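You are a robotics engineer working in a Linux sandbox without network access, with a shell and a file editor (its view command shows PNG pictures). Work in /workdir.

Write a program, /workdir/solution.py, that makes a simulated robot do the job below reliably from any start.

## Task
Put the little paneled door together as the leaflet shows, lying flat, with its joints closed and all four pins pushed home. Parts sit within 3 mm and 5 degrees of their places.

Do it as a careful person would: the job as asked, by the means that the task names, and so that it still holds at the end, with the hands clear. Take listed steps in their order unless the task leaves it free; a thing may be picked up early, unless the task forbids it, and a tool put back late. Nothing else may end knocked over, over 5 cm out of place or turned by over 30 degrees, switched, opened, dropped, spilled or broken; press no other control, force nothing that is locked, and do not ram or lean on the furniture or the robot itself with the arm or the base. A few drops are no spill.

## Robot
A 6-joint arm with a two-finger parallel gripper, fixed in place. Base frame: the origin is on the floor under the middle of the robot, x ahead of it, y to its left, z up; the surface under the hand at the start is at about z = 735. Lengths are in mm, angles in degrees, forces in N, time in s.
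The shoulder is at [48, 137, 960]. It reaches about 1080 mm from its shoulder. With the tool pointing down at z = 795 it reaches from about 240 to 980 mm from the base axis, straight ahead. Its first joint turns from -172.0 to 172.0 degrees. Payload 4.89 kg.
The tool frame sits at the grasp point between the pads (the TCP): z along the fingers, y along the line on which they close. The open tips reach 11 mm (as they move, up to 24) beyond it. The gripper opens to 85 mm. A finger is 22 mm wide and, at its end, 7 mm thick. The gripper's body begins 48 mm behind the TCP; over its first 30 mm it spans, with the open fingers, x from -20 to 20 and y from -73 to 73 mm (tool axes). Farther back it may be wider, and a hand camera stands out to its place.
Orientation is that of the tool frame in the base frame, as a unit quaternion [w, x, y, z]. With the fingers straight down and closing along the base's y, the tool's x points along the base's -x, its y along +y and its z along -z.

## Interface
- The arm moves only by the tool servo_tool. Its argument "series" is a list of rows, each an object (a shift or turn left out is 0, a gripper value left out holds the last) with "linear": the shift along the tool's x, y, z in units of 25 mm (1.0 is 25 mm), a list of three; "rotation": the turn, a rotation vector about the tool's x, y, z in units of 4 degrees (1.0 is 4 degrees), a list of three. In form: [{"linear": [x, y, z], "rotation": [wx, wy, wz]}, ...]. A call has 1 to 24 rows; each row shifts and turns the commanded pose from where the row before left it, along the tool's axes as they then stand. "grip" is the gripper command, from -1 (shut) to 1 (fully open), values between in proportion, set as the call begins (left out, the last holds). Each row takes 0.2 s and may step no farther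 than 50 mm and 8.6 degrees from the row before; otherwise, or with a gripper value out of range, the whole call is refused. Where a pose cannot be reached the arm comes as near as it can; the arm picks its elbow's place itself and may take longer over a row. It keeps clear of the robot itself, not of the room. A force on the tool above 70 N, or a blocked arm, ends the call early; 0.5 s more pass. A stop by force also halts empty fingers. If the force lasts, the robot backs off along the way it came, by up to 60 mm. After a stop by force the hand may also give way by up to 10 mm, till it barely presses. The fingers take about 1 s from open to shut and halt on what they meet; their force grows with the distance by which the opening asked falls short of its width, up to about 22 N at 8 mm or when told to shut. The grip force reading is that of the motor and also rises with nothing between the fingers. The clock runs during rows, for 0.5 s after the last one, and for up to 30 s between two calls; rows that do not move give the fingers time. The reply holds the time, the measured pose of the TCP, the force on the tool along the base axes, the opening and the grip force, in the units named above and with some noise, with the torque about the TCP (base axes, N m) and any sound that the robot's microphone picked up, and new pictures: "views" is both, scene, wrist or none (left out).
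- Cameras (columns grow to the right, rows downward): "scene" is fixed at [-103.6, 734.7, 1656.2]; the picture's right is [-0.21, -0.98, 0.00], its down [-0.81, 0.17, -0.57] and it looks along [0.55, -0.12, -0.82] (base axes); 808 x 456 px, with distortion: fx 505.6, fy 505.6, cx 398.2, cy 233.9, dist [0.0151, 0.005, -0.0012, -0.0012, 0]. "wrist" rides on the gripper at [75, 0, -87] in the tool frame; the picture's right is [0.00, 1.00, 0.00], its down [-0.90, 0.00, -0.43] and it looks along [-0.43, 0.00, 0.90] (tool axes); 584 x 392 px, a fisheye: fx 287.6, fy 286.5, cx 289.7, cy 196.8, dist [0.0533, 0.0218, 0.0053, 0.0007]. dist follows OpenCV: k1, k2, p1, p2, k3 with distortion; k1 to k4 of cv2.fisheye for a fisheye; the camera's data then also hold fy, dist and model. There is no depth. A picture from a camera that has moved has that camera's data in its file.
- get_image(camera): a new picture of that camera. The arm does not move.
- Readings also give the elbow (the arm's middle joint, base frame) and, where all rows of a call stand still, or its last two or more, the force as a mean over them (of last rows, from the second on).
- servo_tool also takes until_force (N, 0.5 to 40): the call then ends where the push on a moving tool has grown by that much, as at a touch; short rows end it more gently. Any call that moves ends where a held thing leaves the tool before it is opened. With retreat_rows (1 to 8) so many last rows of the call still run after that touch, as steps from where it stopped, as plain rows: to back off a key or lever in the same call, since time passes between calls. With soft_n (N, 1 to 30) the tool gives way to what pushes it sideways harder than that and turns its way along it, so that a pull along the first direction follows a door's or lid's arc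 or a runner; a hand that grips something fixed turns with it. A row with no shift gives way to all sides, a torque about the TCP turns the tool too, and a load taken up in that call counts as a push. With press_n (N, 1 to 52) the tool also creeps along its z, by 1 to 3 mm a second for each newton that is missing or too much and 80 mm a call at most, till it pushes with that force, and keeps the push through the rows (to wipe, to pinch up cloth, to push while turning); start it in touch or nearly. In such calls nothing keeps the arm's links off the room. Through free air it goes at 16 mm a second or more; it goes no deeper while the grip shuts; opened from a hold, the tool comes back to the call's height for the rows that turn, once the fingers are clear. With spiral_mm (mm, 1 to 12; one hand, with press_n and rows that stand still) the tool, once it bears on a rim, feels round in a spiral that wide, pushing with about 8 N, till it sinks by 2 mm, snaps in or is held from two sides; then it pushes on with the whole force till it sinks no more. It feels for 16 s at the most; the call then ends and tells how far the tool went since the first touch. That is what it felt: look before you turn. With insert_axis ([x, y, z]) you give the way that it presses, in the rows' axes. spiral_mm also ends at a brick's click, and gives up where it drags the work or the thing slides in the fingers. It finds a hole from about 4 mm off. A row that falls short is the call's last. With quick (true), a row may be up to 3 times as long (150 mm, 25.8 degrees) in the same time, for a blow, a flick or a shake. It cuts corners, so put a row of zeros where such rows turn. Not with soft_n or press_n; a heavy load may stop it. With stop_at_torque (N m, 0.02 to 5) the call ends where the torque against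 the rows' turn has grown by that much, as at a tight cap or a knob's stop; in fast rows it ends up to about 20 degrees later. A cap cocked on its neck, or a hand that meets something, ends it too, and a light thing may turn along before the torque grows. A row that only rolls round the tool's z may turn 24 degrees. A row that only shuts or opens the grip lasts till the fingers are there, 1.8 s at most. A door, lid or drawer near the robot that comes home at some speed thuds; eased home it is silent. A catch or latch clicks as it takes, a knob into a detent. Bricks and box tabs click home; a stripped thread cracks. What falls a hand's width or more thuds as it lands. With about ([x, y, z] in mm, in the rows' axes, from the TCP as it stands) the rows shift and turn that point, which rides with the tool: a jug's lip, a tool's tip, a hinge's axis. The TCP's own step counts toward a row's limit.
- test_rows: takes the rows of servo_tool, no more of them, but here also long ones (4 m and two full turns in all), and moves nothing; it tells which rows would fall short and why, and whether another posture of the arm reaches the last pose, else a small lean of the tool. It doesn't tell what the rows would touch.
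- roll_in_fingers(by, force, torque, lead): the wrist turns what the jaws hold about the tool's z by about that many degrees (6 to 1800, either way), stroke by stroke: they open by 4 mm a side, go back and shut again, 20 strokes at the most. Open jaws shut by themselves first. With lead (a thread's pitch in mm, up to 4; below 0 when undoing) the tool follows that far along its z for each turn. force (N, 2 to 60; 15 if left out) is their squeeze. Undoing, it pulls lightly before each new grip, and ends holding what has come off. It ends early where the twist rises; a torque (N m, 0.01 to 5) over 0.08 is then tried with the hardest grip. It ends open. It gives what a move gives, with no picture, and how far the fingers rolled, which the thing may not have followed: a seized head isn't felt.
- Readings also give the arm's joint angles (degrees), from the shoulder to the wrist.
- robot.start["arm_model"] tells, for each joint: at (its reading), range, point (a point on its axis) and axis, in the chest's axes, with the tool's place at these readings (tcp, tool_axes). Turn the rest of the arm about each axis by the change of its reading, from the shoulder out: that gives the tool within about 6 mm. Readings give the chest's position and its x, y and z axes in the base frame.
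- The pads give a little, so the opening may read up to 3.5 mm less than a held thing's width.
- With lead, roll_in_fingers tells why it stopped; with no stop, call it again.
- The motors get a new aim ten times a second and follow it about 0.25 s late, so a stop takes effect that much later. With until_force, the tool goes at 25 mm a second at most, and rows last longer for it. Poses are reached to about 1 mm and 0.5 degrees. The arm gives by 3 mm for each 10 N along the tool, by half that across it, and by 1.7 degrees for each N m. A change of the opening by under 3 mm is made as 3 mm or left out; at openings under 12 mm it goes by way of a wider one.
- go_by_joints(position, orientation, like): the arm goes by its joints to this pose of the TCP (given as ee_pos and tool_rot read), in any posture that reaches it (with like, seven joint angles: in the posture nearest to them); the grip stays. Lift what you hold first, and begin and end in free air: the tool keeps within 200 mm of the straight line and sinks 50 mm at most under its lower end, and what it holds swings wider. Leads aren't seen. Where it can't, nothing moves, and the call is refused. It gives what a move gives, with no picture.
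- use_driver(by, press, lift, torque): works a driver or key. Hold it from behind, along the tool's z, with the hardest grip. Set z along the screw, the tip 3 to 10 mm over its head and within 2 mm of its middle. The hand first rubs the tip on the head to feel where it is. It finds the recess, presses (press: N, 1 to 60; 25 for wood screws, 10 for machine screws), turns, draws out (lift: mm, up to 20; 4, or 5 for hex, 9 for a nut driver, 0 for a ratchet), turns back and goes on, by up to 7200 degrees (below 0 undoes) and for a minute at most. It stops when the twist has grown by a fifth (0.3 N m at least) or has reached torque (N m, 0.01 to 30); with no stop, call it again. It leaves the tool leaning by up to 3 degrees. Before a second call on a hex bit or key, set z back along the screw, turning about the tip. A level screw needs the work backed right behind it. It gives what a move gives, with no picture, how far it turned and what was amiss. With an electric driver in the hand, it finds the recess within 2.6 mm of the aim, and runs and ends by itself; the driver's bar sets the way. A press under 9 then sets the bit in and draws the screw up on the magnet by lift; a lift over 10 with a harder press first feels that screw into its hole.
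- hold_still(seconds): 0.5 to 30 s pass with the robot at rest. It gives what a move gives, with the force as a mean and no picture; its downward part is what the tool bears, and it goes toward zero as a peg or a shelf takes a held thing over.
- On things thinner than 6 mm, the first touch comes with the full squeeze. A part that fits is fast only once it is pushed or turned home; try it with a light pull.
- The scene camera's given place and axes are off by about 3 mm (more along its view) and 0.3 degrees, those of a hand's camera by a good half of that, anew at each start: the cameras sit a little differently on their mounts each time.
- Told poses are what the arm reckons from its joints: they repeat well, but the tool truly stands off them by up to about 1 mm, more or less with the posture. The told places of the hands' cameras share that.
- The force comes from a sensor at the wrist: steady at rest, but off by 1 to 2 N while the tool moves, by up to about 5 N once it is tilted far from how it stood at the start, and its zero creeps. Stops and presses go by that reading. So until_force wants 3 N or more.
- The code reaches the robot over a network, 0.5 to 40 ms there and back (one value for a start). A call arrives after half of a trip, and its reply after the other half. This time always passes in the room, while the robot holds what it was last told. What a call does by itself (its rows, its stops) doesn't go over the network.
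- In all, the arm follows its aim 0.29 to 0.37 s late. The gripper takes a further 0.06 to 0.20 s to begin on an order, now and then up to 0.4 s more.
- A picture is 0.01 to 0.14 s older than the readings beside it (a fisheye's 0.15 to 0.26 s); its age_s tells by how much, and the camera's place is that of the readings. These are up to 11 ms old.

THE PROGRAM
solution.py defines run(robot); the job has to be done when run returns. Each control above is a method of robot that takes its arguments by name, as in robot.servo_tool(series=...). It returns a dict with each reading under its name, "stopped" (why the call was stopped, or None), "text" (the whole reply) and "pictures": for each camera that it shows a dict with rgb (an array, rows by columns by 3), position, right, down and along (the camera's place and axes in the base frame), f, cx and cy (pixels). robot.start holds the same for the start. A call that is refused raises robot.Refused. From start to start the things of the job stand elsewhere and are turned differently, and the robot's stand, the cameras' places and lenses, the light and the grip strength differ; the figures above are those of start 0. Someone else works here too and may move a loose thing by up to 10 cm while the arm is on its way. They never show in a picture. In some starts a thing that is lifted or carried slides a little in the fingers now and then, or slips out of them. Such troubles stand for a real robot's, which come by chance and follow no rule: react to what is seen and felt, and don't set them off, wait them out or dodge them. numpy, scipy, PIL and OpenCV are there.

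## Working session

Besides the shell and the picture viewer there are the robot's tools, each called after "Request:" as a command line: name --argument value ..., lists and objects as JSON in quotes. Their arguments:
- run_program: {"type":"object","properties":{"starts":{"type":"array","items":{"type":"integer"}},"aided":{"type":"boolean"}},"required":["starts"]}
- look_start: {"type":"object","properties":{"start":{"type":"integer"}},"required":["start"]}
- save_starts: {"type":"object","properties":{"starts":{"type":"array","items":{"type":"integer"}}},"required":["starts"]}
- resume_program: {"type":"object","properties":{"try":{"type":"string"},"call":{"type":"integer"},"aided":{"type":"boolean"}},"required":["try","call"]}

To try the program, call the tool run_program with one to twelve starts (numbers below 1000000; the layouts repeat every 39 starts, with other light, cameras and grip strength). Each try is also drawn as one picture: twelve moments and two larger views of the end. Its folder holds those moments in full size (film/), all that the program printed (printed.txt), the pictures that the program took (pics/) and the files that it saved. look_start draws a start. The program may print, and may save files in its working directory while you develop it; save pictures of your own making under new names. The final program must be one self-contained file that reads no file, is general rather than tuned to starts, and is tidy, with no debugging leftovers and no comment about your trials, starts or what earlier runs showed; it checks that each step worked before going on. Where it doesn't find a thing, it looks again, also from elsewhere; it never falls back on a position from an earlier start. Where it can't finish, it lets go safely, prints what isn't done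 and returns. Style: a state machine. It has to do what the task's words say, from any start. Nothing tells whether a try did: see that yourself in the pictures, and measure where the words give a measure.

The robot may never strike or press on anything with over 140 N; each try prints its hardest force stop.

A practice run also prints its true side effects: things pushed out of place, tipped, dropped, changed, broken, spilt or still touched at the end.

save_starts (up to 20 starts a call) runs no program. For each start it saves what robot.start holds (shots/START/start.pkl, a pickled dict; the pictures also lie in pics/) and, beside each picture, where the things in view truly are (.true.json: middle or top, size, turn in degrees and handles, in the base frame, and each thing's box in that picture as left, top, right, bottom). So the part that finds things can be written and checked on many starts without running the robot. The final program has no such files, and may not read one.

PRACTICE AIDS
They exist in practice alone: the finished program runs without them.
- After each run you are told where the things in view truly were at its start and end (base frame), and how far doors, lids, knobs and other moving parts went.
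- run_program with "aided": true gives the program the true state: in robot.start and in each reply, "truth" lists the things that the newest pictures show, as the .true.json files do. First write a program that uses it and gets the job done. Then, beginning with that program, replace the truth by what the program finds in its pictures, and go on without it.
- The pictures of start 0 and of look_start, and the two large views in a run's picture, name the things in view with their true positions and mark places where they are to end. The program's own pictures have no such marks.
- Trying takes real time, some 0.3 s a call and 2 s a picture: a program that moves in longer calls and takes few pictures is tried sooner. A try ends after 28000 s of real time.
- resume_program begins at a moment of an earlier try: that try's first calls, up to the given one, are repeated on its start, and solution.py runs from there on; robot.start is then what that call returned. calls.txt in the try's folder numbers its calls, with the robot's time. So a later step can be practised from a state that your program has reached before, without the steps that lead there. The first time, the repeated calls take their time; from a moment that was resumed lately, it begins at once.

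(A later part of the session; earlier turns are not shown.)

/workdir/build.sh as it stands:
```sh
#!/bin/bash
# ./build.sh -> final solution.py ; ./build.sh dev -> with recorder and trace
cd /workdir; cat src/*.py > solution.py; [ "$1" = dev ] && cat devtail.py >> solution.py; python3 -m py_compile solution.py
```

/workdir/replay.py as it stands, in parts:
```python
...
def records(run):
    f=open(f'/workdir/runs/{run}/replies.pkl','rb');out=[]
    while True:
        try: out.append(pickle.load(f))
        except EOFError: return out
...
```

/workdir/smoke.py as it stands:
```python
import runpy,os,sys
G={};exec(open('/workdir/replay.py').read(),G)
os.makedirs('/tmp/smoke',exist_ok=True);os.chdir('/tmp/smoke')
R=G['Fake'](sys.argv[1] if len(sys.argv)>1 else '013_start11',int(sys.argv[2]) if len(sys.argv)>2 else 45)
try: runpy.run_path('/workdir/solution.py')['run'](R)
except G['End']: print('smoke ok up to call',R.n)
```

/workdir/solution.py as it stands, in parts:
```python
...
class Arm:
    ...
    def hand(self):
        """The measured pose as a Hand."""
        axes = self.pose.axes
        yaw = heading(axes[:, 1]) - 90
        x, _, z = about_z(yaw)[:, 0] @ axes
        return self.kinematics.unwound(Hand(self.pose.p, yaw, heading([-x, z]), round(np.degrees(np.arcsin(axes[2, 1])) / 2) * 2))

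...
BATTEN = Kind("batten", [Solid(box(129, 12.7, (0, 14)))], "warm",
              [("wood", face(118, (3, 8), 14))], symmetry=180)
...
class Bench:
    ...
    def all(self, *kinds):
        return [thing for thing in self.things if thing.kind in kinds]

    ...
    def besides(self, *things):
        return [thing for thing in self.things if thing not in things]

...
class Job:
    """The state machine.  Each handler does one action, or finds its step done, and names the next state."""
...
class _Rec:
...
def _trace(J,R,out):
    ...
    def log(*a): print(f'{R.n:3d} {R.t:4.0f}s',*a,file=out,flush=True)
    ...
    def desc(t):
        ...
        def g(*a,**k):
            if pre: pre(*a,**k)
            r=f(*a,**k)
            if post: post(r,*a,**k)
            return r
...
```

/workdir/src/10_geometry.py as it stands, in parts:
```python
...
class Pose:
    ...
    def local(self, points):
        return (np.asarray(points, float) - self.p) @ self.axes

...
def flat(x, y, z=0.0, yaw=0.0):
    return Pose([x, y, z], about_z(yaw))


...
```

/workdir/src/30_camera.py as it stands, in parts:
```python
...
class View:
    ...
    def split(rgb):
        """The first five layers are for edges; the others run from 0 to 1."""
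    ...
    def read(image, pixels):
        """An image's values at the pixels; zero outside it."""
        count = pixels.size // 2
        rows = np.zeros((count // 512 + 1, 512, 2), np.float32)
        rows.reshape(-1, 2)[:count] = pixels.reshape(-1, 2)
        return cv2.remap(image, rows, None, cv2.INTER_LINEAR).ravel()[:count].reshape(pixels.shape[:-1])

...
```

```bash
cd /workdir; cat tr.sh; for r in 041_start61 041_start22 041_start100; do echo == $r; grep -n -B6 -A3 "GONE\|SETBACK" runs/$r/trace.txt | cut -c1-210 | grep -v "s       "; done | head -90
```

```text
#!/bin/bash
# brief of a trace: actions, setbacks, odd loads
for r in "$@"; do echo "== $r"; python3 - $r <<'P'
import sys,re
out=[]
for l in open(f'/workdir/runs/{sys.argv[1]}/trace.txt'):
    n=l.split()[0];b=l[10:].strip()
    m=re.match(r'(CARRY|SLIDE|PUSH|PLUG|PRESS|EXAMINE) (\w{3})',b)
    if m:
        lean=re.search(r'lean(-?\d+)',b);out.append(m[1][:2].lower()+':'+m[2]+(f'/{lean[1]}' if lean and lean[1]!='0' else ''))
    elif b.startswith(('GONE','SETBACK','END','DROP','examined')): out.append(f'\n[{n} {b.replace("<run_path>.","").replace("a move was stopped: stopped in","").replace("; the commanded pose is now the measured one","")[:150]}]\n')
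    elif b.startswith('load'):
        v=[float(x) for x in re.findall(r'-?\d+\.\d*',b.split('true')[0])]
        if v[1]<.7 or max(map(abs,v[2:5]))>2.8 or max(map(abs,v[5:8]))>4: out.append(f'\n[{n} {b[:150]}]\n')
    elif b.startswith('move STOP'):
        v=[float(x) for x in re.findall(r'-?\d+\.\d*',b.split('miss')[1])]
        if max(map(abs,v[:3]))>7.5: out.append(f'[{n} stop {v[:3]}]')
print(' '.join(out).replace('\n \n','\n'))
P
done
== 041_start61
== 041_start22
37- 63  148s   look middle rail(0.4,-64.4,89.9d) L1.00 err[-0.2,-1.0,0.4d] SET
38- 63  148s CARRY end rail(210.5,-1.0,-134.8d) L1.00 err[-0.6,-1.6,-0.4d] turn-135 lean0 op60 cost3 -> (90,-105)
39- 65  154s   look end rail(210.7,-0.5,-134.9d) L1.00 err[-0.3,-1.2,-0.4d]
40- 67  158s     move ok miss [ 0.3 -0.1 -0.5] F [ 0. -0.  0.] op60.0
41- 68  160s     grip 40.1 36N
42- 69  161s     move STOP stopped in row 4: the held thing left th miss [ 0.  -0.2 -0.5] F [ 1. -1. -0.] op11.5
43: 69  161s SETBACK a move ended early (stopped in row 4: the held thing left the tool; the commanded pose is now the measured one) @ ['bring', 'carry', 'lift', 'go']
44- 87  202s   look end rail(208.0,3.1,-133.4d) L1.00 err[-0.6,-0.8,0.0d]
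45- 87  202s SURVEY mount [ 0.1  -1.26 -5.67 -0.14  0.13  0.14] pads 0.91
--
128-221  457s   look panel(-44.1,-63.8,-89.9d) L1.00 err[-0.5,-0.9,-0.4d] SET
129-221  457s CARRY panel(285.7,-218.8,52.8d) L- err[-0.4,-0.3,0.3d] turn53 lean0 op80 cost0 -> (45,-196)
130-223  462s   look panel(285.8,-219.0,52.1d) L1.00 err[-0.3,-0.5,-0.4d]
131-225  465s     move ok miss [-0.2  0.6 -0.1] F [-0. -1.  0.] op79.9
132-226  467s     grip 60.0 36N
133-228  471s     move STOP stopped in row 10: the held thing left t miss [50.1 -9.3  0.1] F [ 1. -0. -0.] op9.6
134:228  471s SETBACK a move ended early (stopped in row 10: the held thing left the tool; the commanded pose is now the measured one) @ ['carry', 'set_down', 'travel', 'go']
135-244  502s SURVEY mount [ 0.1  -1.26 -5.67 -0.14  0.13  0.14] pads 0.91
== 041_start100
22- 34  102s     move ok miss [0.4 0.3 2.5] F [-0. -1.  3.] op20.8
23- 38  109s   look knob stile(254.2,-80.7,59.9d) L1.00 err[-0.8,0.7,0.4d]
24- 38  109s CARRY middle rail(154.2,-227.2,116.2d) L1.00 err[-1.5,0.1,-0.3d] turn116 lean0 op60 cost1 -> (-0,-105)
25- 40  112s   look middle rail(154.4,-226.8,116.2d) L1.00 err[-1.3,0.5,-0.3d]
26- 42  116s     move ok miss [0.2 0.3 0.6] F [ 1. -0.  2.] op60.0
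27- 43  118s     grip 0.0 33N
28: 43  118s SETBACK the fingers do not get hold of the middle rail @ ['fit_parts', 'bring', 'carry', 'take']
29- 59  148s SURVEY mount [-0.3  -0.44 -4.38 -0.12 -0.1   0.15] pads 1.14
```

```bash
cd /workdir; grep -A22 "59  148s SURVEY" runs/041_start100/trace.txt | grep middle | head -3; grep -H "not where it was" runs/0[23]*/printed.txt | cut -c1-140 | uniq -c | tail -40
```

```text
 59  148s       middle rail(76.2,-171.7,113.6d) L1.00 err[-0.6,0.5,0.1d] 
 59  148s CARRY middle rail(76.2,-171.7,113.6d) L1.00 err[-0.6,0.5,0.1d] turn114 lean0 op60 cost0 -> (-0,-105)
 61  155s   look middle rail(76.0,-171.5,113.6d) L1.00 err[-0.8,0.7,0.1d]
      1 runs/020_start15/printed.txt:While fitting the three rails: the end rail is not where it was.
      1 runs/020_start15/printed.txt:While sliding in the two panels: the end rail is not where it was.
      1 runs/020_start21/printed.txt:While sliding in the two panels: the end rail is not where it was.
      1 runs/020_start24/printed.txt:While pinning the knob side: the pin is not where it was.
      1 runs/023_start2/printed.txt:While laying a fallen part flat: the upended knob stile is not where it was.
      1 runs/028_start51/printed.txt:While pinning the knob side: the pin is not where it was.
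      1 runs/029_start51/printed.txt:While laying a fallen part flat: the pin is not where it was.
      1 runs/035_start126/printed.txt:While fitting the three rails: the panel is not where it was.
      1 runs/036_start142/printed.txt:While laying a fallen part flat: the knob stile is not where it was.
      9 runs/036_start142/printed.txt:While pinning the hinge side: the knob stile is not where it was.
      1 runs/036_start160/printed.txt:While laying a fallen part flat: the panel is not where it was.
      1 runs/037_start153/printed.txt:While laying a fallen part flat: the panel is not where it was.
      1 runs/037_start153/printed.txt:While fitting the three rails: the pin is not where it was.
      1 runs/039_start61/printed.txt:While fitting the three rails: the end rail is not where it was.
     10 runs/039_start61/printed.txt:While pinning the hinge side: the hinge stile is not where it was.
      1 runs/039_start63/printed.txt:While pinning the hinge side: the hinge stile is not where it was.
      1 runs/039_start73/printed.txt:While pinning the hinge side: the pin is not where it was.
```

Request:
run_program --starts '[63,73,15,24,200,201,202,203,204,205,206,207]' --aided true

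```text
start 63: the program ran to its end; ended at 667 s after 333 calls; force stops 0; side effects: none; picture: runs/042_start63/film.png
truly, at the start (base frame, mm): knob stile middle [468.0, 471.0, 756.0], turned -31.0 degrees; drilled end rail middle [338.0, 617.0, 746.0], turned -44.0 degrees; drilled end rail middle [536.0, 205.0, 746.0], turned 139.0 degrees; double-grooved rail middle [682.0, 368.0, 746.0], turned 54.0 degrees; raised panel middle [260.0, 754.0, 746.0], turned 167.0 degrees; raised panel middle [381.0, 324.0, 746.0], turned -148.0 degrees; walnut pin middle [299.0, 503.0, 751.0], turned -91.0 degrees; walnut pin middle [393.0, 435.0, 751.0], turned -169.0 degrees; walnut pin middle [339.0, 435.0, 751.0], turned -34.0 degrees; walnut pin middle [267.0, 419.0, 751.0], turned -156.0 degrees; pin holder middle [197.0, 604.0, 750.0], turned -51.0 degrees; hinge stile middle [507.0, 576.0, 746.0], turned -51.0 degrees
truly, at the end (base frame, mm): knob stile middle [406.0, 495.0, 756.0], turned 129.0 degrees; drilled end rail middle [401.0, 606.0, 746.0], turned -52.0 degrees; drilled end rail middle [513.0, 465.0, 746.0], turned 128.0 degrees; double-grooved rail middle [458.0, 535.0, 746.0], turned 128.0 degrees; raised panel middle [431.0, 570.0, 746.0], turned 129.0 degrees; raised panel middle [487.0, 500.0, 746.0], turned -51.0 degrees; walnut pin middle [448.0, 643.0, 753.0], turned -97.0 degrees; walnut pin middle [466.0, 427.0, 753.0], turned -168.0 degrees; walnut pin middle [560.0, 502.0, 753.0], turned -39.0 degrees; walnut pin middle [354.0, 568.0, 753.0], turned -144.0 degrees; hinge stile middle [508.0, 576.0, 746.0], turned -52.0 degrees; pin holder middle [197.0, 604.0, 750.0], turned -52.0 degrees; leaflet middle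 [683.0, 672.0, 868.0], turned -50.0 degrees
truly, parts that move: brown mailer right inner wall turns from 90 (shut) to 0 (open) degrees: -0 at the start, -0 to -0 on the way, -0 at the end; brown mailer right wall top turns from 90 (shut) to 0 (open) degrees: -0 at the start, -0 to -0 on the way, -0 at the end
While fitting the three rails: a move ended early (stopped in row 4: the held thing left the tool; the commanded pose is now the measured one).
While fitting the three rails: a move ended early (stopped in row 4: the held thing left the tool; the commanded pose is now the measured one).
The door is put together.

start 73: the program ran to its end; ended at 628 s after 324 calls; force stops 0; side effects: none; picture: runs/042_start73/film.png
truly, at the start (base frame, mm): knob stile middle [461.0, 333.0, 756.0], turned -141.0 degrees; drilled end rail middle [345.0, 653.0, 746.0], turned -30.0 degrees; drilled end rail middle [605.0, 164.0, 746.0], turned -40.0 degrees; double-grooved rail middle [663.0, 353.0, 746.0], turned -66.0 degrees; raised panel middle [404.0, 541.0, 746.0], turned 68.0 degrees; raised panel middle [501.0, 253.0, 746.0], turned -49.0 degrees; walnut pin middle [519.0, 814.0, 751.0], turned -128.0 degrees; walnut pin middle [225.0, 685.0, 751.0], turned -117.0 degrees; walnut pin middle [425.0, 434.0, 751.0], turned -60.0 degrees; walnut pin middle [171.0, 682.0, 751.0], turned 61.0 degrees; pin holder middle [233.0, 568.0, 750.0], turned -51.0 degrees; hinge stile middle [543.0, 540.0, 746.0], turned -51.0 degrees; cherry sample middle [147.0, 820.0, 743.0], turned -55.0 degrees
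truly, at the end (base frame, mm): knob stile middle [443.0, 458.0, 756.0], turned 128.0 degrees; drilled end rail middle [438.0, 569.0, 746.0], turned -52.0 degrees; drilled end rail middle [550.0, 428.0, 746.0], turned 128.0 degrees; double-grooved rail middle [494.0, 499.0, 746.0], turned -52.0 degrees; raised panel middle [466.0, 533.0, 746.0], turned 129.0 degrees; raised panel middle [522.0, 464.0, 746.0], turned -51.0 degrees; walnut pin middle [596.0, 466.0, 753.0], turned -86.0 degrees; walnut pin middle [485.0, 606.0, 753.0], turned -138.0 degrees; walnut pin middle [390.0, 532.0, 753.0], turned -43.0 degrees; walnut pin middle [503.0, 390.0, 753.0], turned 25.0 degrees; hinge stile middle [545.0, 539.0, 746.0], turned -52.0 degrees; pin holder middle [233.0, 569.0, 750.0], turned -52.0 degrees; leaflet middle [703.0, 640.0, 868.0], turned -53.0 degrees
truly, parts that move: brown mailer right inner wall turns from 90 (shut) to 0 (open) degrees: -0 at the start, -0 to -0 on the way, -0 at the end; brown mailer right wall top turns from 90 (shut) to 0 (open) degrees: -0 at the start, -0 to -0 on the way, -0 at the end; brown mailer right lid wing turns from 90 (shut) to 0 (open) degrees: 0 at the start, 0 to 0 on the way, 0 at the end; brown mailer right back ear turns from 90 (shut) to 0 (open) degrees: 0 at the start, 0 to 0 on the way, 0 at the end; brown mailer right outer wall turns from 90 (shut) to 0 (open) degrees: -0 at the start, -0 to -0 on the way, -0 at the end; brown mailer right front ear turns from 90 (shut) to 0 (open) degrees: -0 at the start, -0 to -0 on the way, -0 at the end
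While fitting the three rails: the fingers meet something on their way down.
The door is put together.

start 15: the program ran to its end; ended at 573 s after 301 calls; force stops 0; side effects: none; picture: runs/042_start15/film.png
truly, at the start (base frame, mm): knob stile middle [359.0, 575.0, 756.0], turned -60.0 degrees; drilled end rail middle [359.0, 822.0, 746.0], turned -45.0 degrees; drilled end rail middle [602.0, 384.0, 746.0], turned 114.0 degrees; double-grooved rail middle [506.0, 586.0, 746.0], turned 26.0 degrees; raised panel middle [229.0, 878.0, 746.0], turned 13.0 degrees; raised panel middle [700.0, 523.0, 746.0], turned -125.0 degrees; walnut pin middle [143.0, 809.0, 751.0], turned -1.0 degrees; walnut pin middle [193.0, 787.0, 751.0], turned 144.0 degrees; walnut pin middle [210.0, 638.0, 751.0], turned -121.0 degrees; walnut pin middle [422.0, 950.0, 751.0], turned 71.0 degrees; turned spacer middle [652.0, 222.0, 755.0], turned -51.0 degrees
truly, at the end (base frame, mm): knob stile middle [443.0, 599.0, 756.0], turned 129.0 degrees; drilled end rail middle [437.0, 711.0, 746.0], turned -51.0 degrees; drilled end rail middle [549.0, 570.0, 746.0], turned 129.0 degrees; double-grooved rail middle [493.0, 640.0, 746.0], turned -51.0 degrees; raised panel middle [465.0, 675.0, 746.0], turned -51.0 degrees; raised panel middle [520.0, 605.0, 746.0], turned -51.0 degrees; walnut pin middle [502.0, 532.0, 753.0], turned -38.0 degrees; walnut pin middle [484.0, 748.0, 753.0], turned 107.0 degrees; walnut pin middle [390.0, 673.0, 753.0], turned -142.0 degrees; walnut pin middle [596.0, 608.0, 753.0], turned 65.0 degrees; hinge stile middle [544.0, 681.0, 746.0], turned -51.0 degrees; pin holder middle [233.0, 710.0, 750.0], turned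 -51.0 degrees; leaflet middle [667.0, 837.0, 868.0], turned -50.0 degrees
truly, parts that move: brown mailer right inner wall turns from 90 (shut) to 0 (open) degrees: -0 at the start, -0 to -0 on the way, -0 at the end; brown mailer right lid wing turns from 90 (shut) to 0 (open) degrees: 0 at the start, 0 to 0 on the way, 0 at the end; brown mailer right wall top turns from 90 (shut) to 0 (open) degrees: -0 at the start, -0 to -0 on the way, -0 at the end; brown mailer right outer wall turns from 90 (shut) to 0 (open) degrees: -0 at the start, -0 to -0 on the way, -0 at the end; brown mailer right back ear turns from 90 (shut) to 0 (open) degrees: 0 at the start, 0 to 0 on the way, 0 at the end
While fitting the three rails: a move ended early (stopped in row 4: the held thing left the tool; the commanded pose is now the measured one).
The door is put together.

start 24: the program ran to its end; ended at 704 s after 350 calls; force stops 0; side effects: none; picture: runs/042_start24/film.png
truly, at the start (base frame, mm): knob stile middle [468.0, 471.0, 756.0], turned -31.0 degrees; drilled end rail middle [337.0, 617.0, 746.0], turned -44.0 degrees; drilled end rail middle [536.0, 205.0, 746.0], turned 139.0 degrees; double-grooved rail middle [682.0, 368.0, 746.0], turned 54.0 degrees; raised panel middle [260.0, 754.0, 746.0], turned 167.0 degrees; raised panel middle [380.0, 324.0, 746.0], turned -148.0 degrees; walnut pin middle [298.0, 503.0, 751.0], turned -91.0 degrees; walnut pin middle [393.0, 435.0, 751.0], turned -169.0 degrees; walnut pin middle [339.0, 435.0, 751.0], turned -34.0 degrees; walnut pin middle [267.0, 419.0, 751.0], turned -156.0 degrees; pin holder middle [197.0, 604.0, 750.0], turned -51.0 degrees; hinge stile middle [507.0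, 576.0, 746.0], turned -51.0 degrees
truly, at the end (base frame, mm): knob stile middle [406.0, 495.0, 756.0], turned 129.0 degrees; drilled end rail middle [401.0, 606.0, 746.0], turned -52.0 degrees; drilled end rail middle [513.0, 465.0, 746.0], turned 129.0 degrees; double-grooved rail middle [457.0, 536.0, 746.0], turned 129.0 degrees; raised panel middle [429.0, 571.0, 746.0], turned 129.0 degrees; raised panel middle [485.0, 500.0, 746.0], turned -51.0 degrees; walnut pin middle [447.0, 644.0, 753.0], turned -98.0 degrees; walnut pin middle [466.0, 428.0, 753.0], turned 178.0 degrees; walnut pin middle [560.0, 503.0, 753.0], turned -40.0 degrees; walnut pin middle [354.0, 569.0, 753.0], turned -162.0 degrees; hinge stile middle [508.0, 576.0, 746.0], turned -51.0 degrees; pin holder middle [197.0, 604.0, 750.0], turned -51.0 degrees; leaflet middle [683.0, 673.0, 868.0], turned -50.0 degrees
truly, parts that move: brown mailer right inner wall turns from 90 (shut) to 0 (open) degrees: -0 at the start, -0 to -0 on the way, -0 at the end; brown mailer right wall top turns from 90 (shut) to 0 (open) degrees: -0 at the start, -0 to -0 on the way, -0 at the end; brown mailer right back ear turns from 90 (shut) to 0 (open) degrees: 0 at the start, 0 to 0 on the way, 0 at the end; brown mailer right outer wall turns from 90 (shut) to 0 (open) degrees: -0 at the start, -0 to -0 on the way, -0 at the end; brown mailer right lid wing turns from 90 (shut) to 0 (open) degrees: 0 at the start, 0 to 0 on the way, 0 at the end; brown mailer right front ear turns from 90 (shut) to 0 (open) degrees: -0 at the start, -0 to -0 on the way, -0 at the end
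While fitting the three rails: the pin is not in the fingers.
While sliding in the two panels: the fingers do not get hold of the panel.
While fitting the knob stile: a move ended early (stopped in row 4: the held thing left the tool; the commanded pose is now the measured one).
The door is put together.

start 200: the program ran to its end; ended at 792 s after 381 calls; force stops 0; side effects: none; picture: runs/042_start200/film.png
truly, at the start (base frame, mm): knob stile middle [246.0, 524.0, 756.0], turned -67.0 degrees; drilled end rail middle [278.0, 783.0, 746.0], turned 160.0 degrees; drilled end rail middle [554.0, 406.0, 746.0], turned 130.0 degrees; double-grooved rail middle [415.0, 550.0, 746.0], turned -140.0 degrees; raised panel middle [209.0, 916.0, 746.0], turned 95.0 degrees; raised panel middle [415.0, 412.0, 746.0], turned -175.0 degrees; walnut pin middle [325.0, 672.0, 751.0], turned -112.0 degrees; walnut pin middle [84.0, 757.0, 751.0], turned 11.0 degrees; walnut pin middle [280.0, 671.0, 751.0], turned 147.0 degrees; walnut pin middle [111.0, 811.0, 751.0], turned 32.0 degrees; medium drill bushing middle [652.0, 274.0, 757.0], turned -51.0 degrees; large drill bushing middle [631.0, 230.0, 757.0], turned -51.0 degrees; turned spacer middle [546.0, 187.0, 755.0], turned -51.0 degrees; small drill bushing middle [679.0, 241.0, 757.0], turned -51.0 degrees; hinge stile middle [436.0, 646.0, 746.0], turned -51.0 degrees; bushing holder middle [661.0, 227.0, 748.0], turned -51.0 degrees
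truly, at the end (base frame, mm): knob stile middle [335.0, 566.0, 756.0], turned 129.0 degrees; drilled end rail middle [330.0, 677.0, 746.0], turned -51.0 degrees; drilled end rail middle [442.0, 536.0, 746.0], turned 129.0 degrees; double-grooved rail middle [386.0, 606.0, 746.0], turned 129.0 degrees; raised panel middle [359.0, 642.0, 746.0], turned -51.0 degrees; raised panel middle [415.0, 571.0, 746.0], turned 129.0 degrees; walnut pin middle [377.0, 714.0, 753.0], turned -140.0 degrees; walnut pin middle [284.0, 639.0, 753.0], turned -24.0 degrees; walnut pin middle [489.0, 573.0, 753.0], turned -42.0 degrees; walnut pin middle [396.0, 499.0, 753.0], turned -4.0 degrees; hinge stile middle [437.0, 647.0, 746.0], turned -51.0 degrees; pin holder middle [126.0, 675.0, 750.0], turned -51.0 degrees; leaflet middle [547.0, 794.0, 868.0], turned -46.0 degrees
truly, parts that move: brown mailer right inner wall turns from 90 (shut) to 0 (open) degrees: -0 at the start, -0 to -0 on the way, -0 at the end; brown mailer right wall top turns from 90 (shut) to 0 (open) degrees: -0 at the start, -0 to -0 on the way, -0 at the end; brown mailer right back ear turns from 90 (shut) to 0 (open) degrees: 0 at the start, 0 to 0 on the way, 0 at the end; brown mailer right lid wing turns from 90 (shut) to 0 (open) degrees: 0 at the start, 0 to 0 on the way, 0 at the end; brown mailer right outer wall turns from 90 (shut) to 0 (open) degrees: -0 at the start, -0 to -0 on the way, -0 at the end
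While fitting the three rails: a move ended early (stopped in row 8: the held thing left the tool; the commanded pose is now the measured one).
While sliding in the two panels: a move ended early (stopped in row 4: the held thing left the tool; the commanded pose is now the measured one).
While fitting the knob stile: a move ended early (stopped in row 13: the held thing left the tool; the commanded pose is now the measured one).
The door is put together.

start 201: the program ran to its end; ended at 721 s after 342 calls; force stops 0; side effects: none; picture: runs/042_start201/film.png
truly, at the start (base frame, mm): knob stile middle [635.0, -185.0, 756.0], turned 120.0 degrees; drilled end rail middle [604.0, 124.0, 746.0], turned -32.0 degrees; drilled end rail middle [811.0, -325.0, 746.0], turned 168.0 degrees; double-grooved rail middle [953.0, -155.0, 746.0], turned 32.0 degrees; raised panel middle [694.0, 278.0, 746.0], turned -95.0 degrees; raised panel middle [763.0, -111.0, 746.0], turned 145.0 degrees; walnut pin middle [527.0, 261.0, 751.0], turned 86.0 degrees; walnut pin middle [427.0, 135.0, 751.0], turned 94.0 degrees; walnut pin middle [690.0, 106.0, 751.0], turned -130.0 degrees; walnut pin middle [609.0, -24.0, 751.0], turned -39.0 degrees; cherry sample middle [395.0, 290.0, 743.0], turned -55.0 degrees; oak sample middle [445.0, 387.0, 743.0], turned -46.0 degrees; brown mailer right inner wall middle [301.0, 338.0, 736.0], turned to -0.0 degrees (shut 90.0, open 0.0); brown mailer right wall top middle [283.0, 361.0, 736.0], turned to -0.0 degrees (shut 90.0, open 0.0); brown mailer right back ear middle [320.0, 438.0, 736.0], turned to 0.0 degrees (shut 90.0, open 0.0); brown mailer right outer wall middle [265.0, 384.0, 736.0], turned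 to -0.0 degrees (shut 90.0, open 0.0)
truly, at the end (base frame, mm): knob stile middle [689.0, -71.0, 756.0], turned 128.0 degrees; drilled end rail middle [684.0, 40.0, 746.0], turned -52.0 degrees; drilled end rail middle [796.0, -101.0, 746.0], turned 128.0 degrees; double-grooved rail middle [740.0, -31.0, 746.0], turned 128.0 degrees; raised panel middle [712.0, 5.0, 746.0], turned -52.0 degrees; raised panel middle [769.0, -65.0, 746.0], turned 128.0 degrees; walnut pin middle [732.0, 77.0, 753.0], turned 111.0 degrees; walnut pin middle [749.0, -139.0, 753.0], turned 132.0 degrees; walnut pin middle [843.0, -64.0, 753.0], turned -42.0 degrees; walnut pin middle [637.0, 3.0, 753.0], turned 9.0 degrees; hinge stile middle [791.0, 10.0, 746.0], turned -52.0 degrees; pin holder middle [481.0, 38.0, 750.0], turned -51.0 degrees; leaflet middle [952.0, 97.0, 868.0], turned -53.0 degrees
truly, parts that move: brown mailer right inner wall turns from 90 (shut) to 0 (open) degrees: -0 at the start, -0 to -0 on the way, -0 at the end; brown mailer right wall top turns from 90 (shut) to 0 (open) degrees: -0 at the start, -0 to -0 on the way, -0 at the end; brown mailer right back ear turns from 90 (shut) to 0 (open) degrees: 0 at the start, 0 to 0 on the way, 0 at the end; brown mailer right outer wall turns from 90 (shut) to 0 (open) degrees: -0 at the start, -0 to -0 on the way, -0 at the end; brown mailer right lid wing turns from 90 (shut) to 0 (open) degrees: 0 at the start, 0 to 0 on the way, 0 at the end
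While pinning the hinge side: a move ended early (stopped in row 12: the held thing left the tool; the commanded pose is now the measured one).
The door is put together.

start 202: the program ran to its end; ended at 562 s after 293 calls; force stops 0; side effects: none; picture: runs/042_start202/film.png
truly, at the start (base frame, mm): knob stile middle [455.0, 510.0, 756.0], turned -140.0 degrees; drilled end rail middle [461.0, 692.0, 746.0], turned -45.0 degrees; drilled end rail middle [784.0, 319.0, 746.0], turned -113.0 degrees; double-grooved rail middle [569.0, 434.0, 746.0], turned -101.0 degrees; raised panel middle [363.0, 750.0, 746.0], turned 28.0 degrees; raised panel middle [675.0, 252.0, 746.0], turned -140.0 degrees; walnut pin middle [467.0, 762.0, 751.0], turned 133.0 degrees; walnut pin middle [406.0, 558.0, 751.0], turned 114.0 degrees; walnut pin middle [463.0, 331.0, 751.0], turned -27.0 degrees; walnut pin middle [284.0, 566.0, 751.0], turned -39.0 degrees; turned spacer middle [759.0, 116.0, 755.0], turned -51.0 degrees
truly, at the end (base frame, mm): knob stile middle [548.0, 494.0, 756.0], turned 128.0 degrees; drilled end rail middle [543.0, 606.0, 746.0], turned -52.0 degrees; drilled end rail middle [655.0, 465.0, 746.0], turned 129.0 degrees; double-grooved rail middle [599.0, 535.0, 746.0], turned -51.0 degrees; raised panel middle [571.0, 571.0, 746.0], turned -51.0 degrees; raised panel middle [628.0, 500.0, 746.0], turned -52.0 degrees; walnut pin middle [590.0, 643.0, 753.0], turned 112.0 degrees; walnut pin middle [496.0, 568.0, 753.0], turned 108.0 degrees; walnut pin middle [702.0, 502.0, 753.0], turned -19.0 degrees; walnut pin middle [608.0, 427.0, 753.0], turned -61.0 degrees; hinge stile middle [650.0, 576.0, 746.0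], turned -51.0 degrees; pin holder middle [339.0, 604.0, 750.0], turned -51.0 degrees; leaflet middle [749.0, 702.0, 868.0], turned -45.0 degrees
truly, parts that move: brown mailer right inner wall turns from 90 (shut) to 0 (open) degrees: -0 at the start, -0 to -0 on the way, -0 at the end; brown mailer right wall top turns from 90 (shut) to 0 (open) degrees: -0 at the start, -0 to -0 on the way, -0 at the end; brown mailer right outer wall turns from 90 (shut) to 0 (open) degrees: -0 at the start, -0 to -0 on the way, -0 at the end
While fitting the three rails: the fingers meet something on their way down.
The door is put together.

start 203: the program ran to its end; ended at 657 s after 313 calls; force stops 0; side effects: none; picture: runs/042_start203/film.png
truly, at the start (base frame, mm): knob stile middle [492.0, 506.0, 756.0], turned -128.0 degrees; drilled end rail middle [334.0, 843.0, 746.0], turned 59.0 degrees; drilled end rail middle [614.0, 311.0, 746.0], turned -51.0 degrees; double-grooved rail middle [636.0, 470.0, 746.0], turned -57.0 degrees; raised panel middle [385.0, 684.0, 746.0], turned -72.0 degrees; raised panel middle [509.0, 375.0, 746.0], turned -24.0 degrees; walnut pin middle [292.0, 630.0, 751.0], turned 44.0 degrees; walnut pin middle [388.0, 964.0, 751.0], turned -71.0 degrees; walnut pin middle [239.0, 786.0, 751.0], turned -151.0 degrees; walnut pin middle [198.0, 615.0, 751.0], turned -77.0 degrees; pin holder middle [233.0, 710.0, 750.0], turned -51.0 degrees
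truly, at the end (base frame, mm): knob stile middle [442.0, 600.0, 756.0], turned 129.0 degrees; drilled end rail middle [437.0, 711.0, 746.0], turned -51.0 degrees; drilled end rail middle [549.0, 570.0, 746.0], turned 129.0 degrees; double-grooved rail middle [493.0, 641.0, 746.0], turned -51.0 degrees; raised panel middle [521.0, 606.0, 746.0], turned -51.0 degrees; raised panel middle [465.0, 676.0, 746.0], turned -51.0 degrees; walnut pin middle [595.0, 608.0, 753.0], turned 23.0 degrees; walnut pin middle [483.0, 749.0, 753.0], turned -92.0 degrees; walnut pin middle [390.0, 673.0, 753.0], turned 173.0 degrees; walnut pin middle [502.0, 532.0, 753.0], turned -98.0 degrees; hinge stile middle [544.0, 682.0, 746.0], turned -51.0 degrees; pin holder middle [233.0, 710.0, 750.0], turned -51.0 degrees; leaflet middle [639.0, 817.0, 868.0], turned -47.0 degrees
truly, parts that move: brown mailer right inner wall turns from 90 (shut) to 0 (open) degrees: -0 at the start, -0 to -0 on the way, -0 at the end; brown mailer right wall top turns from 90 (shut) to 0 (open) degrees: -0 at the start, -0 to -0 on the way, -0 at the end; brown mailer right outer wall turns from 90 (shut) to 0 (open) degrees: -0 at the start, -0 to -0 on the way, -0 at the end; brown mailer right lid wing turns from 90 (shut) to 0 (open) degrees: 0 at the start, 0 to 0 on the way, 0 at the end
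The door is put together.

start 204: the program ran to its end; ended at 559 s after 289 calls; force stops 0; side effects: none; picture: runs/042_start204/film.png
truly, at the start (base frame, mm): knob stile middle [370.0, 510.0, 756.0], turned 123.0 degrees; drilled end rail middle [490.0, 843.0, 746.0], turned -46.0 degrees; drilled end rail middle [745.0, 416.0, 746.0], turned -45.0 degrees; double-grooved rail middle [567.0, 547.0, 746.0], turned -143.0 degrees; raised panel middle [315.0, 863.0, 746.0], turned 41.0 degrees; raised panel middle [563.0, 400.0, 746.0], turned -65.0 degrees; walnut pin middle [187.0, 699.0, 751.0], turned 160.0 degrees; walnut pin middle [391.0, 391.0, 751.0], turned 56.0 degrees; walnut pin middle [444.0, 602.0, 751.0], turned -176.0 degrees; walnut pin middle [523.0, 778.0, 751.0], turned -70.0 degrees; pin holder middle [268.0, 675.0, 750.0], turned -51.0 degrees
truly, at the end (base frame, mm): knob stile middle [478.0, 564.0, 756.0], turned 129.0 degrees; drilled end rail middle [473.0, 676.0, 746.0], turned -51.0 degrees; drilled end rail middle [585.0, 535.0, 746.0], turned 129.0 degrees; double-grooved rail middle [528.0, 605.0, 746.0], turned -51.0 degrees; raised panel middle [501.0, 640.0, 746.0], turned -52.0 degrees; raised panel middle [556.0, 570.0, 746.0], turned -51.0 degrees; walnut pin middle [426.0, 637.0, 753.0], turned 108.0 degrees; walnut pin middle [538.0, 497.0, 753.0], turned 65.0 degrees; walnut pin middle [519.0, 713.0, 753.0], turned -174.0 degrees; walnut pin middle [631.0, 572.0, 753.0], turned -76.0 degrees; hinge stile middle [579.0, 646.0, 746.0], turned -51.0 degrees; pin holder middle [268.0, 674.0, 750.0], turned -51.0 degrees; leaflet middle [750.0, 741.0, 868.0], turned -48.0 degrees
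truly, parts that move: brown mailer right inner wall turns from 90 (shut) to 0 (open) degrees: -0 at the start, -0 to -0 on the way, -0 at the end; brown mailer right wall top turns from 90 (shut) to 0 (open) degrees: -0 at the start, -0 to -0 on the way, -0 at the end; brown mailer right back ear turns from 90 (shut) to 0 (open) degrees: 0 at the start, 0 to 0 on the way, 0 at the end; brown mailer right front ear turns from 90 (shut) to 0 (open) degrees: -0 at the start, -0 to -0 on the way, -0 at the end
The door is put together.

start 205: the program ran to its end; ended at 624 s after 315 calls; force stops 0; side effects: none; picture: runs/042_start205/film.png
truly, at the start (base frame, mm): knob stile middle [461.0, 436.0, 756.0], turned 14.0 degrees; drilled end rail middle [328.0, 768.0, 746.0], turned 132.0 degrees; drilled end rail middle [568.0, 287.0, 746.0], turned -52.0 degrees; double-grooved rail middle [341.0, 508.0, 746.0], turned -43.0 degrees; raised panel middle [422.0, 901.0, 746.0], turned 71.0 degrees; raised panel middle [662.0, 422.0, 746.0], turned -94.0 degrees; walnut pin middle [110.0, 722.0, 751.0], turned -178.0 degrees; walnut pin middle [364.0, 599.0, 751.0], turned -76.0 degrees; walnut pin middle [438.0, 599.0, 751.0], turned 46.0 degrees; walnut pin middle [214.0, 571.0, 751.0], turned 169.0 degrees; turned spacer middle [617.0, 187.0, 755.0], turned -51.0 degrees; large drill bushing middle [702.0, 230.0, 757.0], turned -51.0 degrees; medium drill bushing middle [723.0, 274.0, 757.0], turned -51.0 degrees; turned spacer middle [650.0, 121.0, 755.0], turned -51.0 degrees; hinge stile middle [507.0, 646.0, 746.0], turned -51.0 degrees; small drill bushing middle [728.0, 197.0, 757.0], turned -51.0 degrees
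truly, at the end (base frame, mm): knob stile middle [407.0, 565.0, 756.0], turned 129.0 degrees; drilled end rail middle [402.0, 676.0, 746.0], turned -51.0 degrees; drilled end rail middle [514.0, 535.0, 746.0], turned 129.0 degrees; double-grooved rail middle [458.0, 606.0, 746.0], turned -51.0 degrees; raised panel middle [429.0, 640.0, 746.0], turned 129.0 degrees; raised panel middle [486.0, 570.0, 746.0], turned -51.0 degrees; walnut pin middle [467.0, 498.0, 753.0], turned 136.0 degrees; walnut pin middle [448.0, 713.0, 753.0], turned -88.0 degrees; walnut pin middle [355.0, 638.0, 753.0], turned 33.0 degrees; walnut pin middle [560.0, 573.0, 753.0], turned 147.0 degrees; hinge stile middle [508.0, 646.0, 746.0], turned -51.0 degrees; pin holder middle [197.0, 675.0, 750.0], turned -51.0 degrees; leaflet middle [676.0, 712.0, 868.0], turned -51.0 degrees
truly, parts that move: brown mailer right inner wall turns from 90 (shut) to 0 (open) degrees: -0 at the start, -0 to -0 on the way, -0 at the end; brown mailer right wall top turns from 90 (shut) to 0 (open) degrees: -0 at the start, -0 to -0 on the way, -0 at the end; brown mailer right front ear turns from 90 (shut) to 0 (open) degrees: -0 at the start, -0 to -0 on the way, -0 at the end; brown mailer right back ear turns from 90 (shut) to 0 (open) degrees: 0 at the start, 0 to 0 on the way, 0 at the end
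The door is put together.

start 206: the program ran to its end; ended at 664 s after 335 calls; force stops 0; side effects: none; picture: runs/042_start206/film.png
truly, at the start (base frame, mm): knob stile middle [418.0, 423.0, 756.0], turned 120.0 degrees; drilled end rail middle [443.0, 659.0, 746.0], turned -45.0 degrees; drilled end rail middle [667.0, 268.0, 746.0], turned 131.0 degrees; double-grooved rail middle [538.0, 512.0, 746.0], turned 76.0 degrees; raised panel middle [518.0, 838.0, 746.0], turned 59.0 degrees; raised panel middle [582.0, 326.0, 746.0], turned -34.0 degrees; walnut pin middle [242.0, 743.0, 751.0], turned 51.0 degrees; walnut pin middle [460.0, 580.0, 751.0], turned 167.0 degrees; walnut pin middle [403.0, 695.0, 751.0], turned -118.0 degrees; walnut pin middle [391.0, 805.0, 751.0], turned -155.0 degrees; pin holder middle [303.0, 639.0, 750.0], turned -51.0 degrees
truly, at the end (base frame, mm): knob stile middle [513.0, 530.0, 756.0], turned 129.0 degrees; drilled end rail middle [619.0, 500.0, 746.0], turned 129.0 degrees; drilled end rail middle [507.0, 641.0, 746.0], turned -51.0 degrees; double-grooved rail middle [563.0, 571.0, 746.0], turned 129.0 degrees; raised panel middle [536.0, 606.0, 746.0], turned 128.0 degrees; raised panel middle [592.0, 536.0, 746.0], turned -52.0 degrees; walnut pin middle [573.0, 462.0, 753.0], turned 30.0 degrees; walnut pin middle [460.0, 603.0, 753.0], turned 169.0 degrees; walnut pin middle [666.0, 537.0, 753.0], turned -142.0 degrees; walnut pin middle [554.0, 678.0, 753.0], turned -176.0 degrees; hinge stile middle [614.0, 611.0, 746.0], turned -51.0 degrees; pin holder middle [304.0, 639.0, 750.0], turned -51.0 degrees; leaflet middle [784.0, 671.0, 868.0], turned -44.0 degrees
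truly, parts that move: brown mailer right inner wall turns from 90 (shut) to 0 (open) degrees: -0 at the start, -0 to -0 on the way, -0 at the end; brown mailer right wall top turns from 90 (shut) to 0 (open) degrees: -0 at the start, -0 to -0 on the way, -0 at the end; brown mailer right lid wing turns from 90 (shut) to 0 (open) degrees: 0 at the start, 0 to 0 on the way, 0 at the end; brown mailer right outer wall turns from 90 (shut) to 0 (open) degrees: -0 at the start, -0 to -0 on the way, -0 at the end
While fitting the knob stile: a move ended early (stopped in row 7: the held thing left the tool; the commanded pose is now the measured one).
The door is put together.

start 207: the program ran to its end; ended at 599 s after 315 calls; force stops 0; side effects: none; picture: runs/042_start207/film.png
truly, at the start (base frame, mm): knob stile middle [467.0, 603.0, 756.0], turned 83.0 degrees; drilled end rail middle [424.0, 799.0, 746.0], turned -33.0 degrees; drilled end rail middle [697.0, 558.0, 746.0], turned 137.0 degrees; double-grooved rail middle [724.0, 396.0, 746.0], turned 127.0 degrees; raised panel middle [394.0, 964.0, 746.0], turned 138.0 degrees; raised panel middle [559.0, 423.0, 746.0], turned 177.0 degrees; walnut pin middle [418.0, 416.0, 751.0], turned 59.0 degrees; walnut pin middle [372.0, 858.0, 751.0], turned -35.0 degrees; walnut pin middle [226.0, 798.0, 751.0], turned -124.0 degrees; walnut pin middle [313.0, 964.0, 751.0], turned 33.0 degrees; pin holder middle [268.0, 745.0, 750.0], turned -51.0 degrees
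truly, at the end (base frame, mm): knob stile middle [477.0, 636.0, 756.0], turned 128.0 degrees; drilled end rail middle [472.0, 747.0, 746.0], turned -52.0 degrees; drilled end rail middle [584.0, 606.0, 746.0], turned 128.0 degrees; double-grooved rail middle [528.0, 677.0, 746.0], turned 128.0 degrees; raised panel middle [501.0, 712.0, 746.0], turned 129.0 degrees; raised panel middle [557.0, 642.0, 746.0], turned 129.0 degrees; walnut pin middle [631.0, 644.0, 753.0], turned 68.0 degrees; walnut pin middle [519.0, 785.0, 753.0], turned -57.0 degrees; walnut pin middle [426.0, 710.0, 753.0], turned 169.0 degrees; walnut pin middle [537.0, 568.0, 753.0], turned -4.0 degrees; hinge stile middle [579.0, 717.0, 746.0], turned -52.0 degrees; pin holder middle [268.0, 745.0, 750.0], turned -51.0 degrees; leaflet middle [739.0, 845.0, 868.0], turned -51.0 degrees
truly, parts that move: brown mailer right inner wall turns from 90 (shut) to 0 (open) degrees: -0 at the start, -0 to -0 on the way, -0 at the end; brown mailer right wall top turns from 90 (shut) to 0 (open) degrees: -0 at the start, -0 to -0 on the way, -0 at the end; brown mailer right outer wall turns from 90 (shut) to 0 (open) degrees: -0 at the start, -0 to -0 on the way, -0 at the end; brown mailer right lid wing turns from 90 (shut) to 0 (open) degrees: 0 at the start, 0 to 0 on the way, 0 at the end; brown mailer right back ear turns from 90 (shut) to 0 (open) degrees: 0 at the start, 0 to 0 on the way, 0 at the end
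While fitting the three rails: a move ended early (stopped in row 4: the held thing left the tool; the commanded pose is now the measured one).
While fitting the three rails: a move ended early (stopped in row 4: the held thing left the tool; the commanded pose is now the measured one).
The door is put together.
```

```bash
cd /workdir; export OMP_NUM_THREADS=1 OPENBLAS_NUM_THREADS=1; cat > endcheck.py <<'E'
exec(open('replay.py').read())
def check(ts):
    h=[t for t in ts if t['name']=='hinge stile'][0]
    D=flat(*h['centre'][:2],0,-51.4)
    W={'knob stile':[(0,-130)],'drilled end rail':[(90,-65),(-90,-65)],'double-grooved rail':[(0,-65)],'raised panel':[(45,-65),(-45,-65)],'walnut pin':[(90,-5),(-90,-5),(90,-125),(-90,-125)]}
    out=[]
    for t in ts:
        if t['name'] in W:
            p=D.local(np.array(t['centre'],float))
            e=min((p[:2]-w for w in W[t['name']]),key=norm)
            out.append(f"{t['name'].split()[0][:3]}({e[0]:.1f},{e[1]:.1f},{p[2]:.0f})")
    return ' '.join(out)
for run in sys.argv[1:]:
    run=run.split('/')[-1];rec=records(run)
    ts=[r[2]['truth'] for r in rec[1:] if r[2].get('truth') and r[2]['pictures']][-1]
    print(run,check(ts))
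E
python3 endcheck.py runs/042_* runs/041_*; grep -H -A2 "GONE" runs/042_*/trace.txt | cut -c1-200; grep -H "END" runs/042_*/trace.txt
```

```text
042_start15 kno(1.1,-0.1,756) dri(-0.2,0.1,746) dri(-0.1,-0.3,746) dou(0.2,-0.4,746) rai(0.4,-0.5,746) rai(-0.6,-1.2,746) wal(0.2,-0.8,753) wal(0.2,-0.1,753) wal(0.2,-0.3,753) wal(-0.5,0.1,753)
042_start200 kno(-0.3,-0.2,756) dri(-0.2,0.1,746) dri(-0.1,-0.3,746) dou(0.2,-0.4,746) rai(0.2,0.9,746) rai(0.7,0.4,746) wal(0.2,-0.1,753) wal(0.8,0.4,753) wal(0.3,-0.5,753) wal(0.1,0.6,753)
042_start201 kno(-0.3,-0.2,756) dri(-0.2,0.1,746) dri(-0.1,-0.3,746) dou(0.2,-0.4,746) rai(-0.4,0.1,746) rai(-0.1,1.0,746) wal(0.8,0.7,753) wal(0.2,-0.8,753) wal(0.3,-0.5,753) wal(-0.6,0.3,753)
042_start202 kno(0.4,-0.9,756) dri(-0.2,0.1,746) dri(-0.1,-0.3,746) dou(0.2,-0.4,746) rai(-0.4,0.1,746) rai(0.7,0.4,746) wal(0.2,-0.1,753) wal(0.2,-0.3,753) wal(0.3,-0.5,753) wal(0.2,-0.8,753)
042_start203 kno(0.4,-0.9,756) dri(0.6,-0.5,746) dri(0.6,-1.0,746) dou(0.2,-0.4,746) rai(0.0,-0.4,746) rai(0.4,-0.5,746) wal(-0.3,-1.3,753) wal(-0.4,-0.9,753) wal(1.0,-1.0,753) wal(1.0,-1.4,753)
042_start204 kno(1.1,-0.1,756) dri(0.4,0.9,746) dri(0.5,0.4,746) dou(0.2,-0.4,746) rai(1.0,0.3,746) rai(0.0,-0.4,746) wal(1.6,-0.2,753) wal(0.9,-0.0,753) wal(0.2,-0.1,753) wal(0.3,-0.5,753)
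042_start205 kno(0.3,0.5,756) dri(0.4,0.9,746) dri(0.5,0.4,746) dou(0.1,1.0,746) rai(0.4,-0.5,746) rai(0.7,0.4,746) wal(0.1,0.6,753) wal(0.2,-0.1,753) wal(0.8,0.4,753) wal(-0.5,0.1,753)
042_start206 kno(0.3,0.5,756) dri(-0.1,-0.3,746) dri(-0.2,0.1,746) dou(-0.6,0.2,746) rai(0.2,0.9,746) rai(-0.1,1.0,746) wal(0.9,-0.0,753) wal(0.2,-0.3,753) wal(0.3,-0.5,753) wal(0.2,-0.1,753)
042_start207 kno(-0.3,-0.2,756) dri(-0.2,0.1,746) dri(-0.1,-0.3,746) dou(-0.6,0.2,746) rai(0.2,0.9,746) rai(-0.1,1.0,746) wal(-0.5,0.1,753) wal(-0.6,0.5,753) wal(0.0,1.1,753) wal(0.2,-0.8,753)
042_start24 kno(-0.3,-0.2,756) dri(-0.2,0.1,746) dri(-0.1,-0.3,746) dou(-0.6,0.2,746) rai(-0.4,0.1,746) rai(0.0,-0.4,746) wal(-1.2,-0.2,753) wal(-0.5,-0.2,753) wal(-0.5,0.1,753) wal(-0.6,0.3,753)
042_start63 kno(-0.3,-0.2,756) dri(-0.2,0.1,746) dri(-0.1,-0.3,746) dou(0.8,0.3,746) rai(1.7,1.1,746) rai(1.3,1.2,746) wal(0.2,-0.1,753) wal(0.2,-0.8,753) wal(0.3,-0.5,753) wal(0.2,-0.3,753)
042_start73 kno(-0.3,-0.2,756) dri(-0.2,0.1,746) dri(-0.1,-0.3,746) dou(-0.6,0.2,746) rai(0.4,-0.5,746) rai(-0.7,0.2,746) wal(-1.1,-0.7,753) wal(0.2,-0.1,753) wal(-1.2,-0.5,753) wal(0.2,-0.8,753)
041_start100 kno(-1.0,-1.0,756) dri(-0.2,0.1,746) dri(-0.1,-0.3,746) dou(-0.6,0.2,746) rai(0.2,0.9,746) rai(-0.1,1.0,746) wal(-1.2,-0.5,753) wal(-0.5,-0.2,753) wal(-1.1,-0.7,753) wal(-0.4,-0.9,753)
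041_start22 kno(0.4,-0.9,756) dri(0.6,-0.5,746) dri(-0.1,-0.3,746) dou(0.2,-0.4,746) rai(0.2,0.9,746) rai(-0.1,1.0,746) wal(1.0,-1.0,753) wal(0.2,-0.8,753) wal(0.3,-0.5,753) wal(0.2,-0.1,753)
041_start61 kno(1.1,-0.1,756) dri(-0.2,0.1,746) dri(-0.1,-0.3,746) dou(0.2,-0.4,746) rai(0.2,0.9,746) rai(-0.1,1.0,746) wal(0.2,-0.3,753) wal(0.9,-0.0,753) wal(0.3,-0.5,753) wal(0.2,-0.1,753)
runs/042_start202/trace.txt: 38   99s   GONE middle rail(60.6,-150.9,40.5d) L0.00 err[-21.6,-69.5,1.9d]
runs/042_start202/trace.txt- 38   99s SURVEY mount [ 0.66  0.55  1.99 -0.08 -0.05  0.04] pads -0.42
runs/042_start202/trace.txt- 38   99s       batten(0.0,32.7,0.0d) L1.00 
--
runs/042_start73/trace.txt:124  258s   GONE end rail(332.7,-185.8,-78.2d) L0.07 err[-7.5,-60.0,0.4d]
runs/042_start73/trace.txt-124  258s SURVEY mount [-0.14  0.69 -1.56 -0.   -0.12 -0.04] pads 0.32
runs/042_start73/trace.txt-124  258s       batten(-0.0,32.7,0.0d) L1.00 
runs/042_start15/trace.txt:301  573s END cpu 66
runs/042_start200/trace.txt:381  792s END cpu 103
runs/042_start201/trace.txt:342  721s END cpu 96
runs/042_start202/trace.txt:293  562s END cpu 72
runs/042_start203/trace.txt:313  657s END cpu 99
runs/042_start204/trace.txt:289  559s END cpu 75
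runs/042_start205/trace.txt:315  624s END cpu 84
runs/042_start206/trace.txt:335  664s END cpu 85
runs/042_start207/trace.txt:315  599s END cpu 69
runs/042_start24/trace.txt:350  704s END cpu 107
runs/042_start63/trace.txt:333  667s END cpu 89
runs/042_start73/trace.txt:324  628s END cpu 75
```

```bash
cd /workdir; export OMP_NUM_THREADS=1 OPENBLAS_NUM_THREADS=1; ./build.sh dev; cat >> solution.py <<'E'
def run(robot):
    R=_Rec(robot);J=Job(R);W=J.worker;rng=np.random.default_rng(int(robot.start['ee_pos'][0]*10));g=W.glance;state={'second':False}
    def glance(hand,*wanted):
        r=g(hand,*wanted)
        if state['second']:
            state['second']=False;J.log('  SECOND',np.round(J.bench.home.local(hand.p)),f'lean{hand.lean}',[J.desc(t) for t in wanted],'doubt',[t.kind.name for t in r]);return r
        if not r and rng.random()<0.35:
            r=[wanted[0]] if wanted and rng.random()<.7 else [J.bench.besides(*J.bench.all(BATTEN))[rng.integers(len(J.bench.things)-1)]]
        state['second']=len(r)==1
        return r
    W.glance=glance
    _trace(J,R,open('trace.txt','w'));t0=_time.process_time()
    J.run();J.log('END cpu %.0f'%(_time.process_time()-t0))
E
python3 smoke.py 035_start113 30 | tail -3
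```

```text
While finding the parts: a move ended early (the arm fell short).
DIVERGED at 30
smoke ok up to call 30
```

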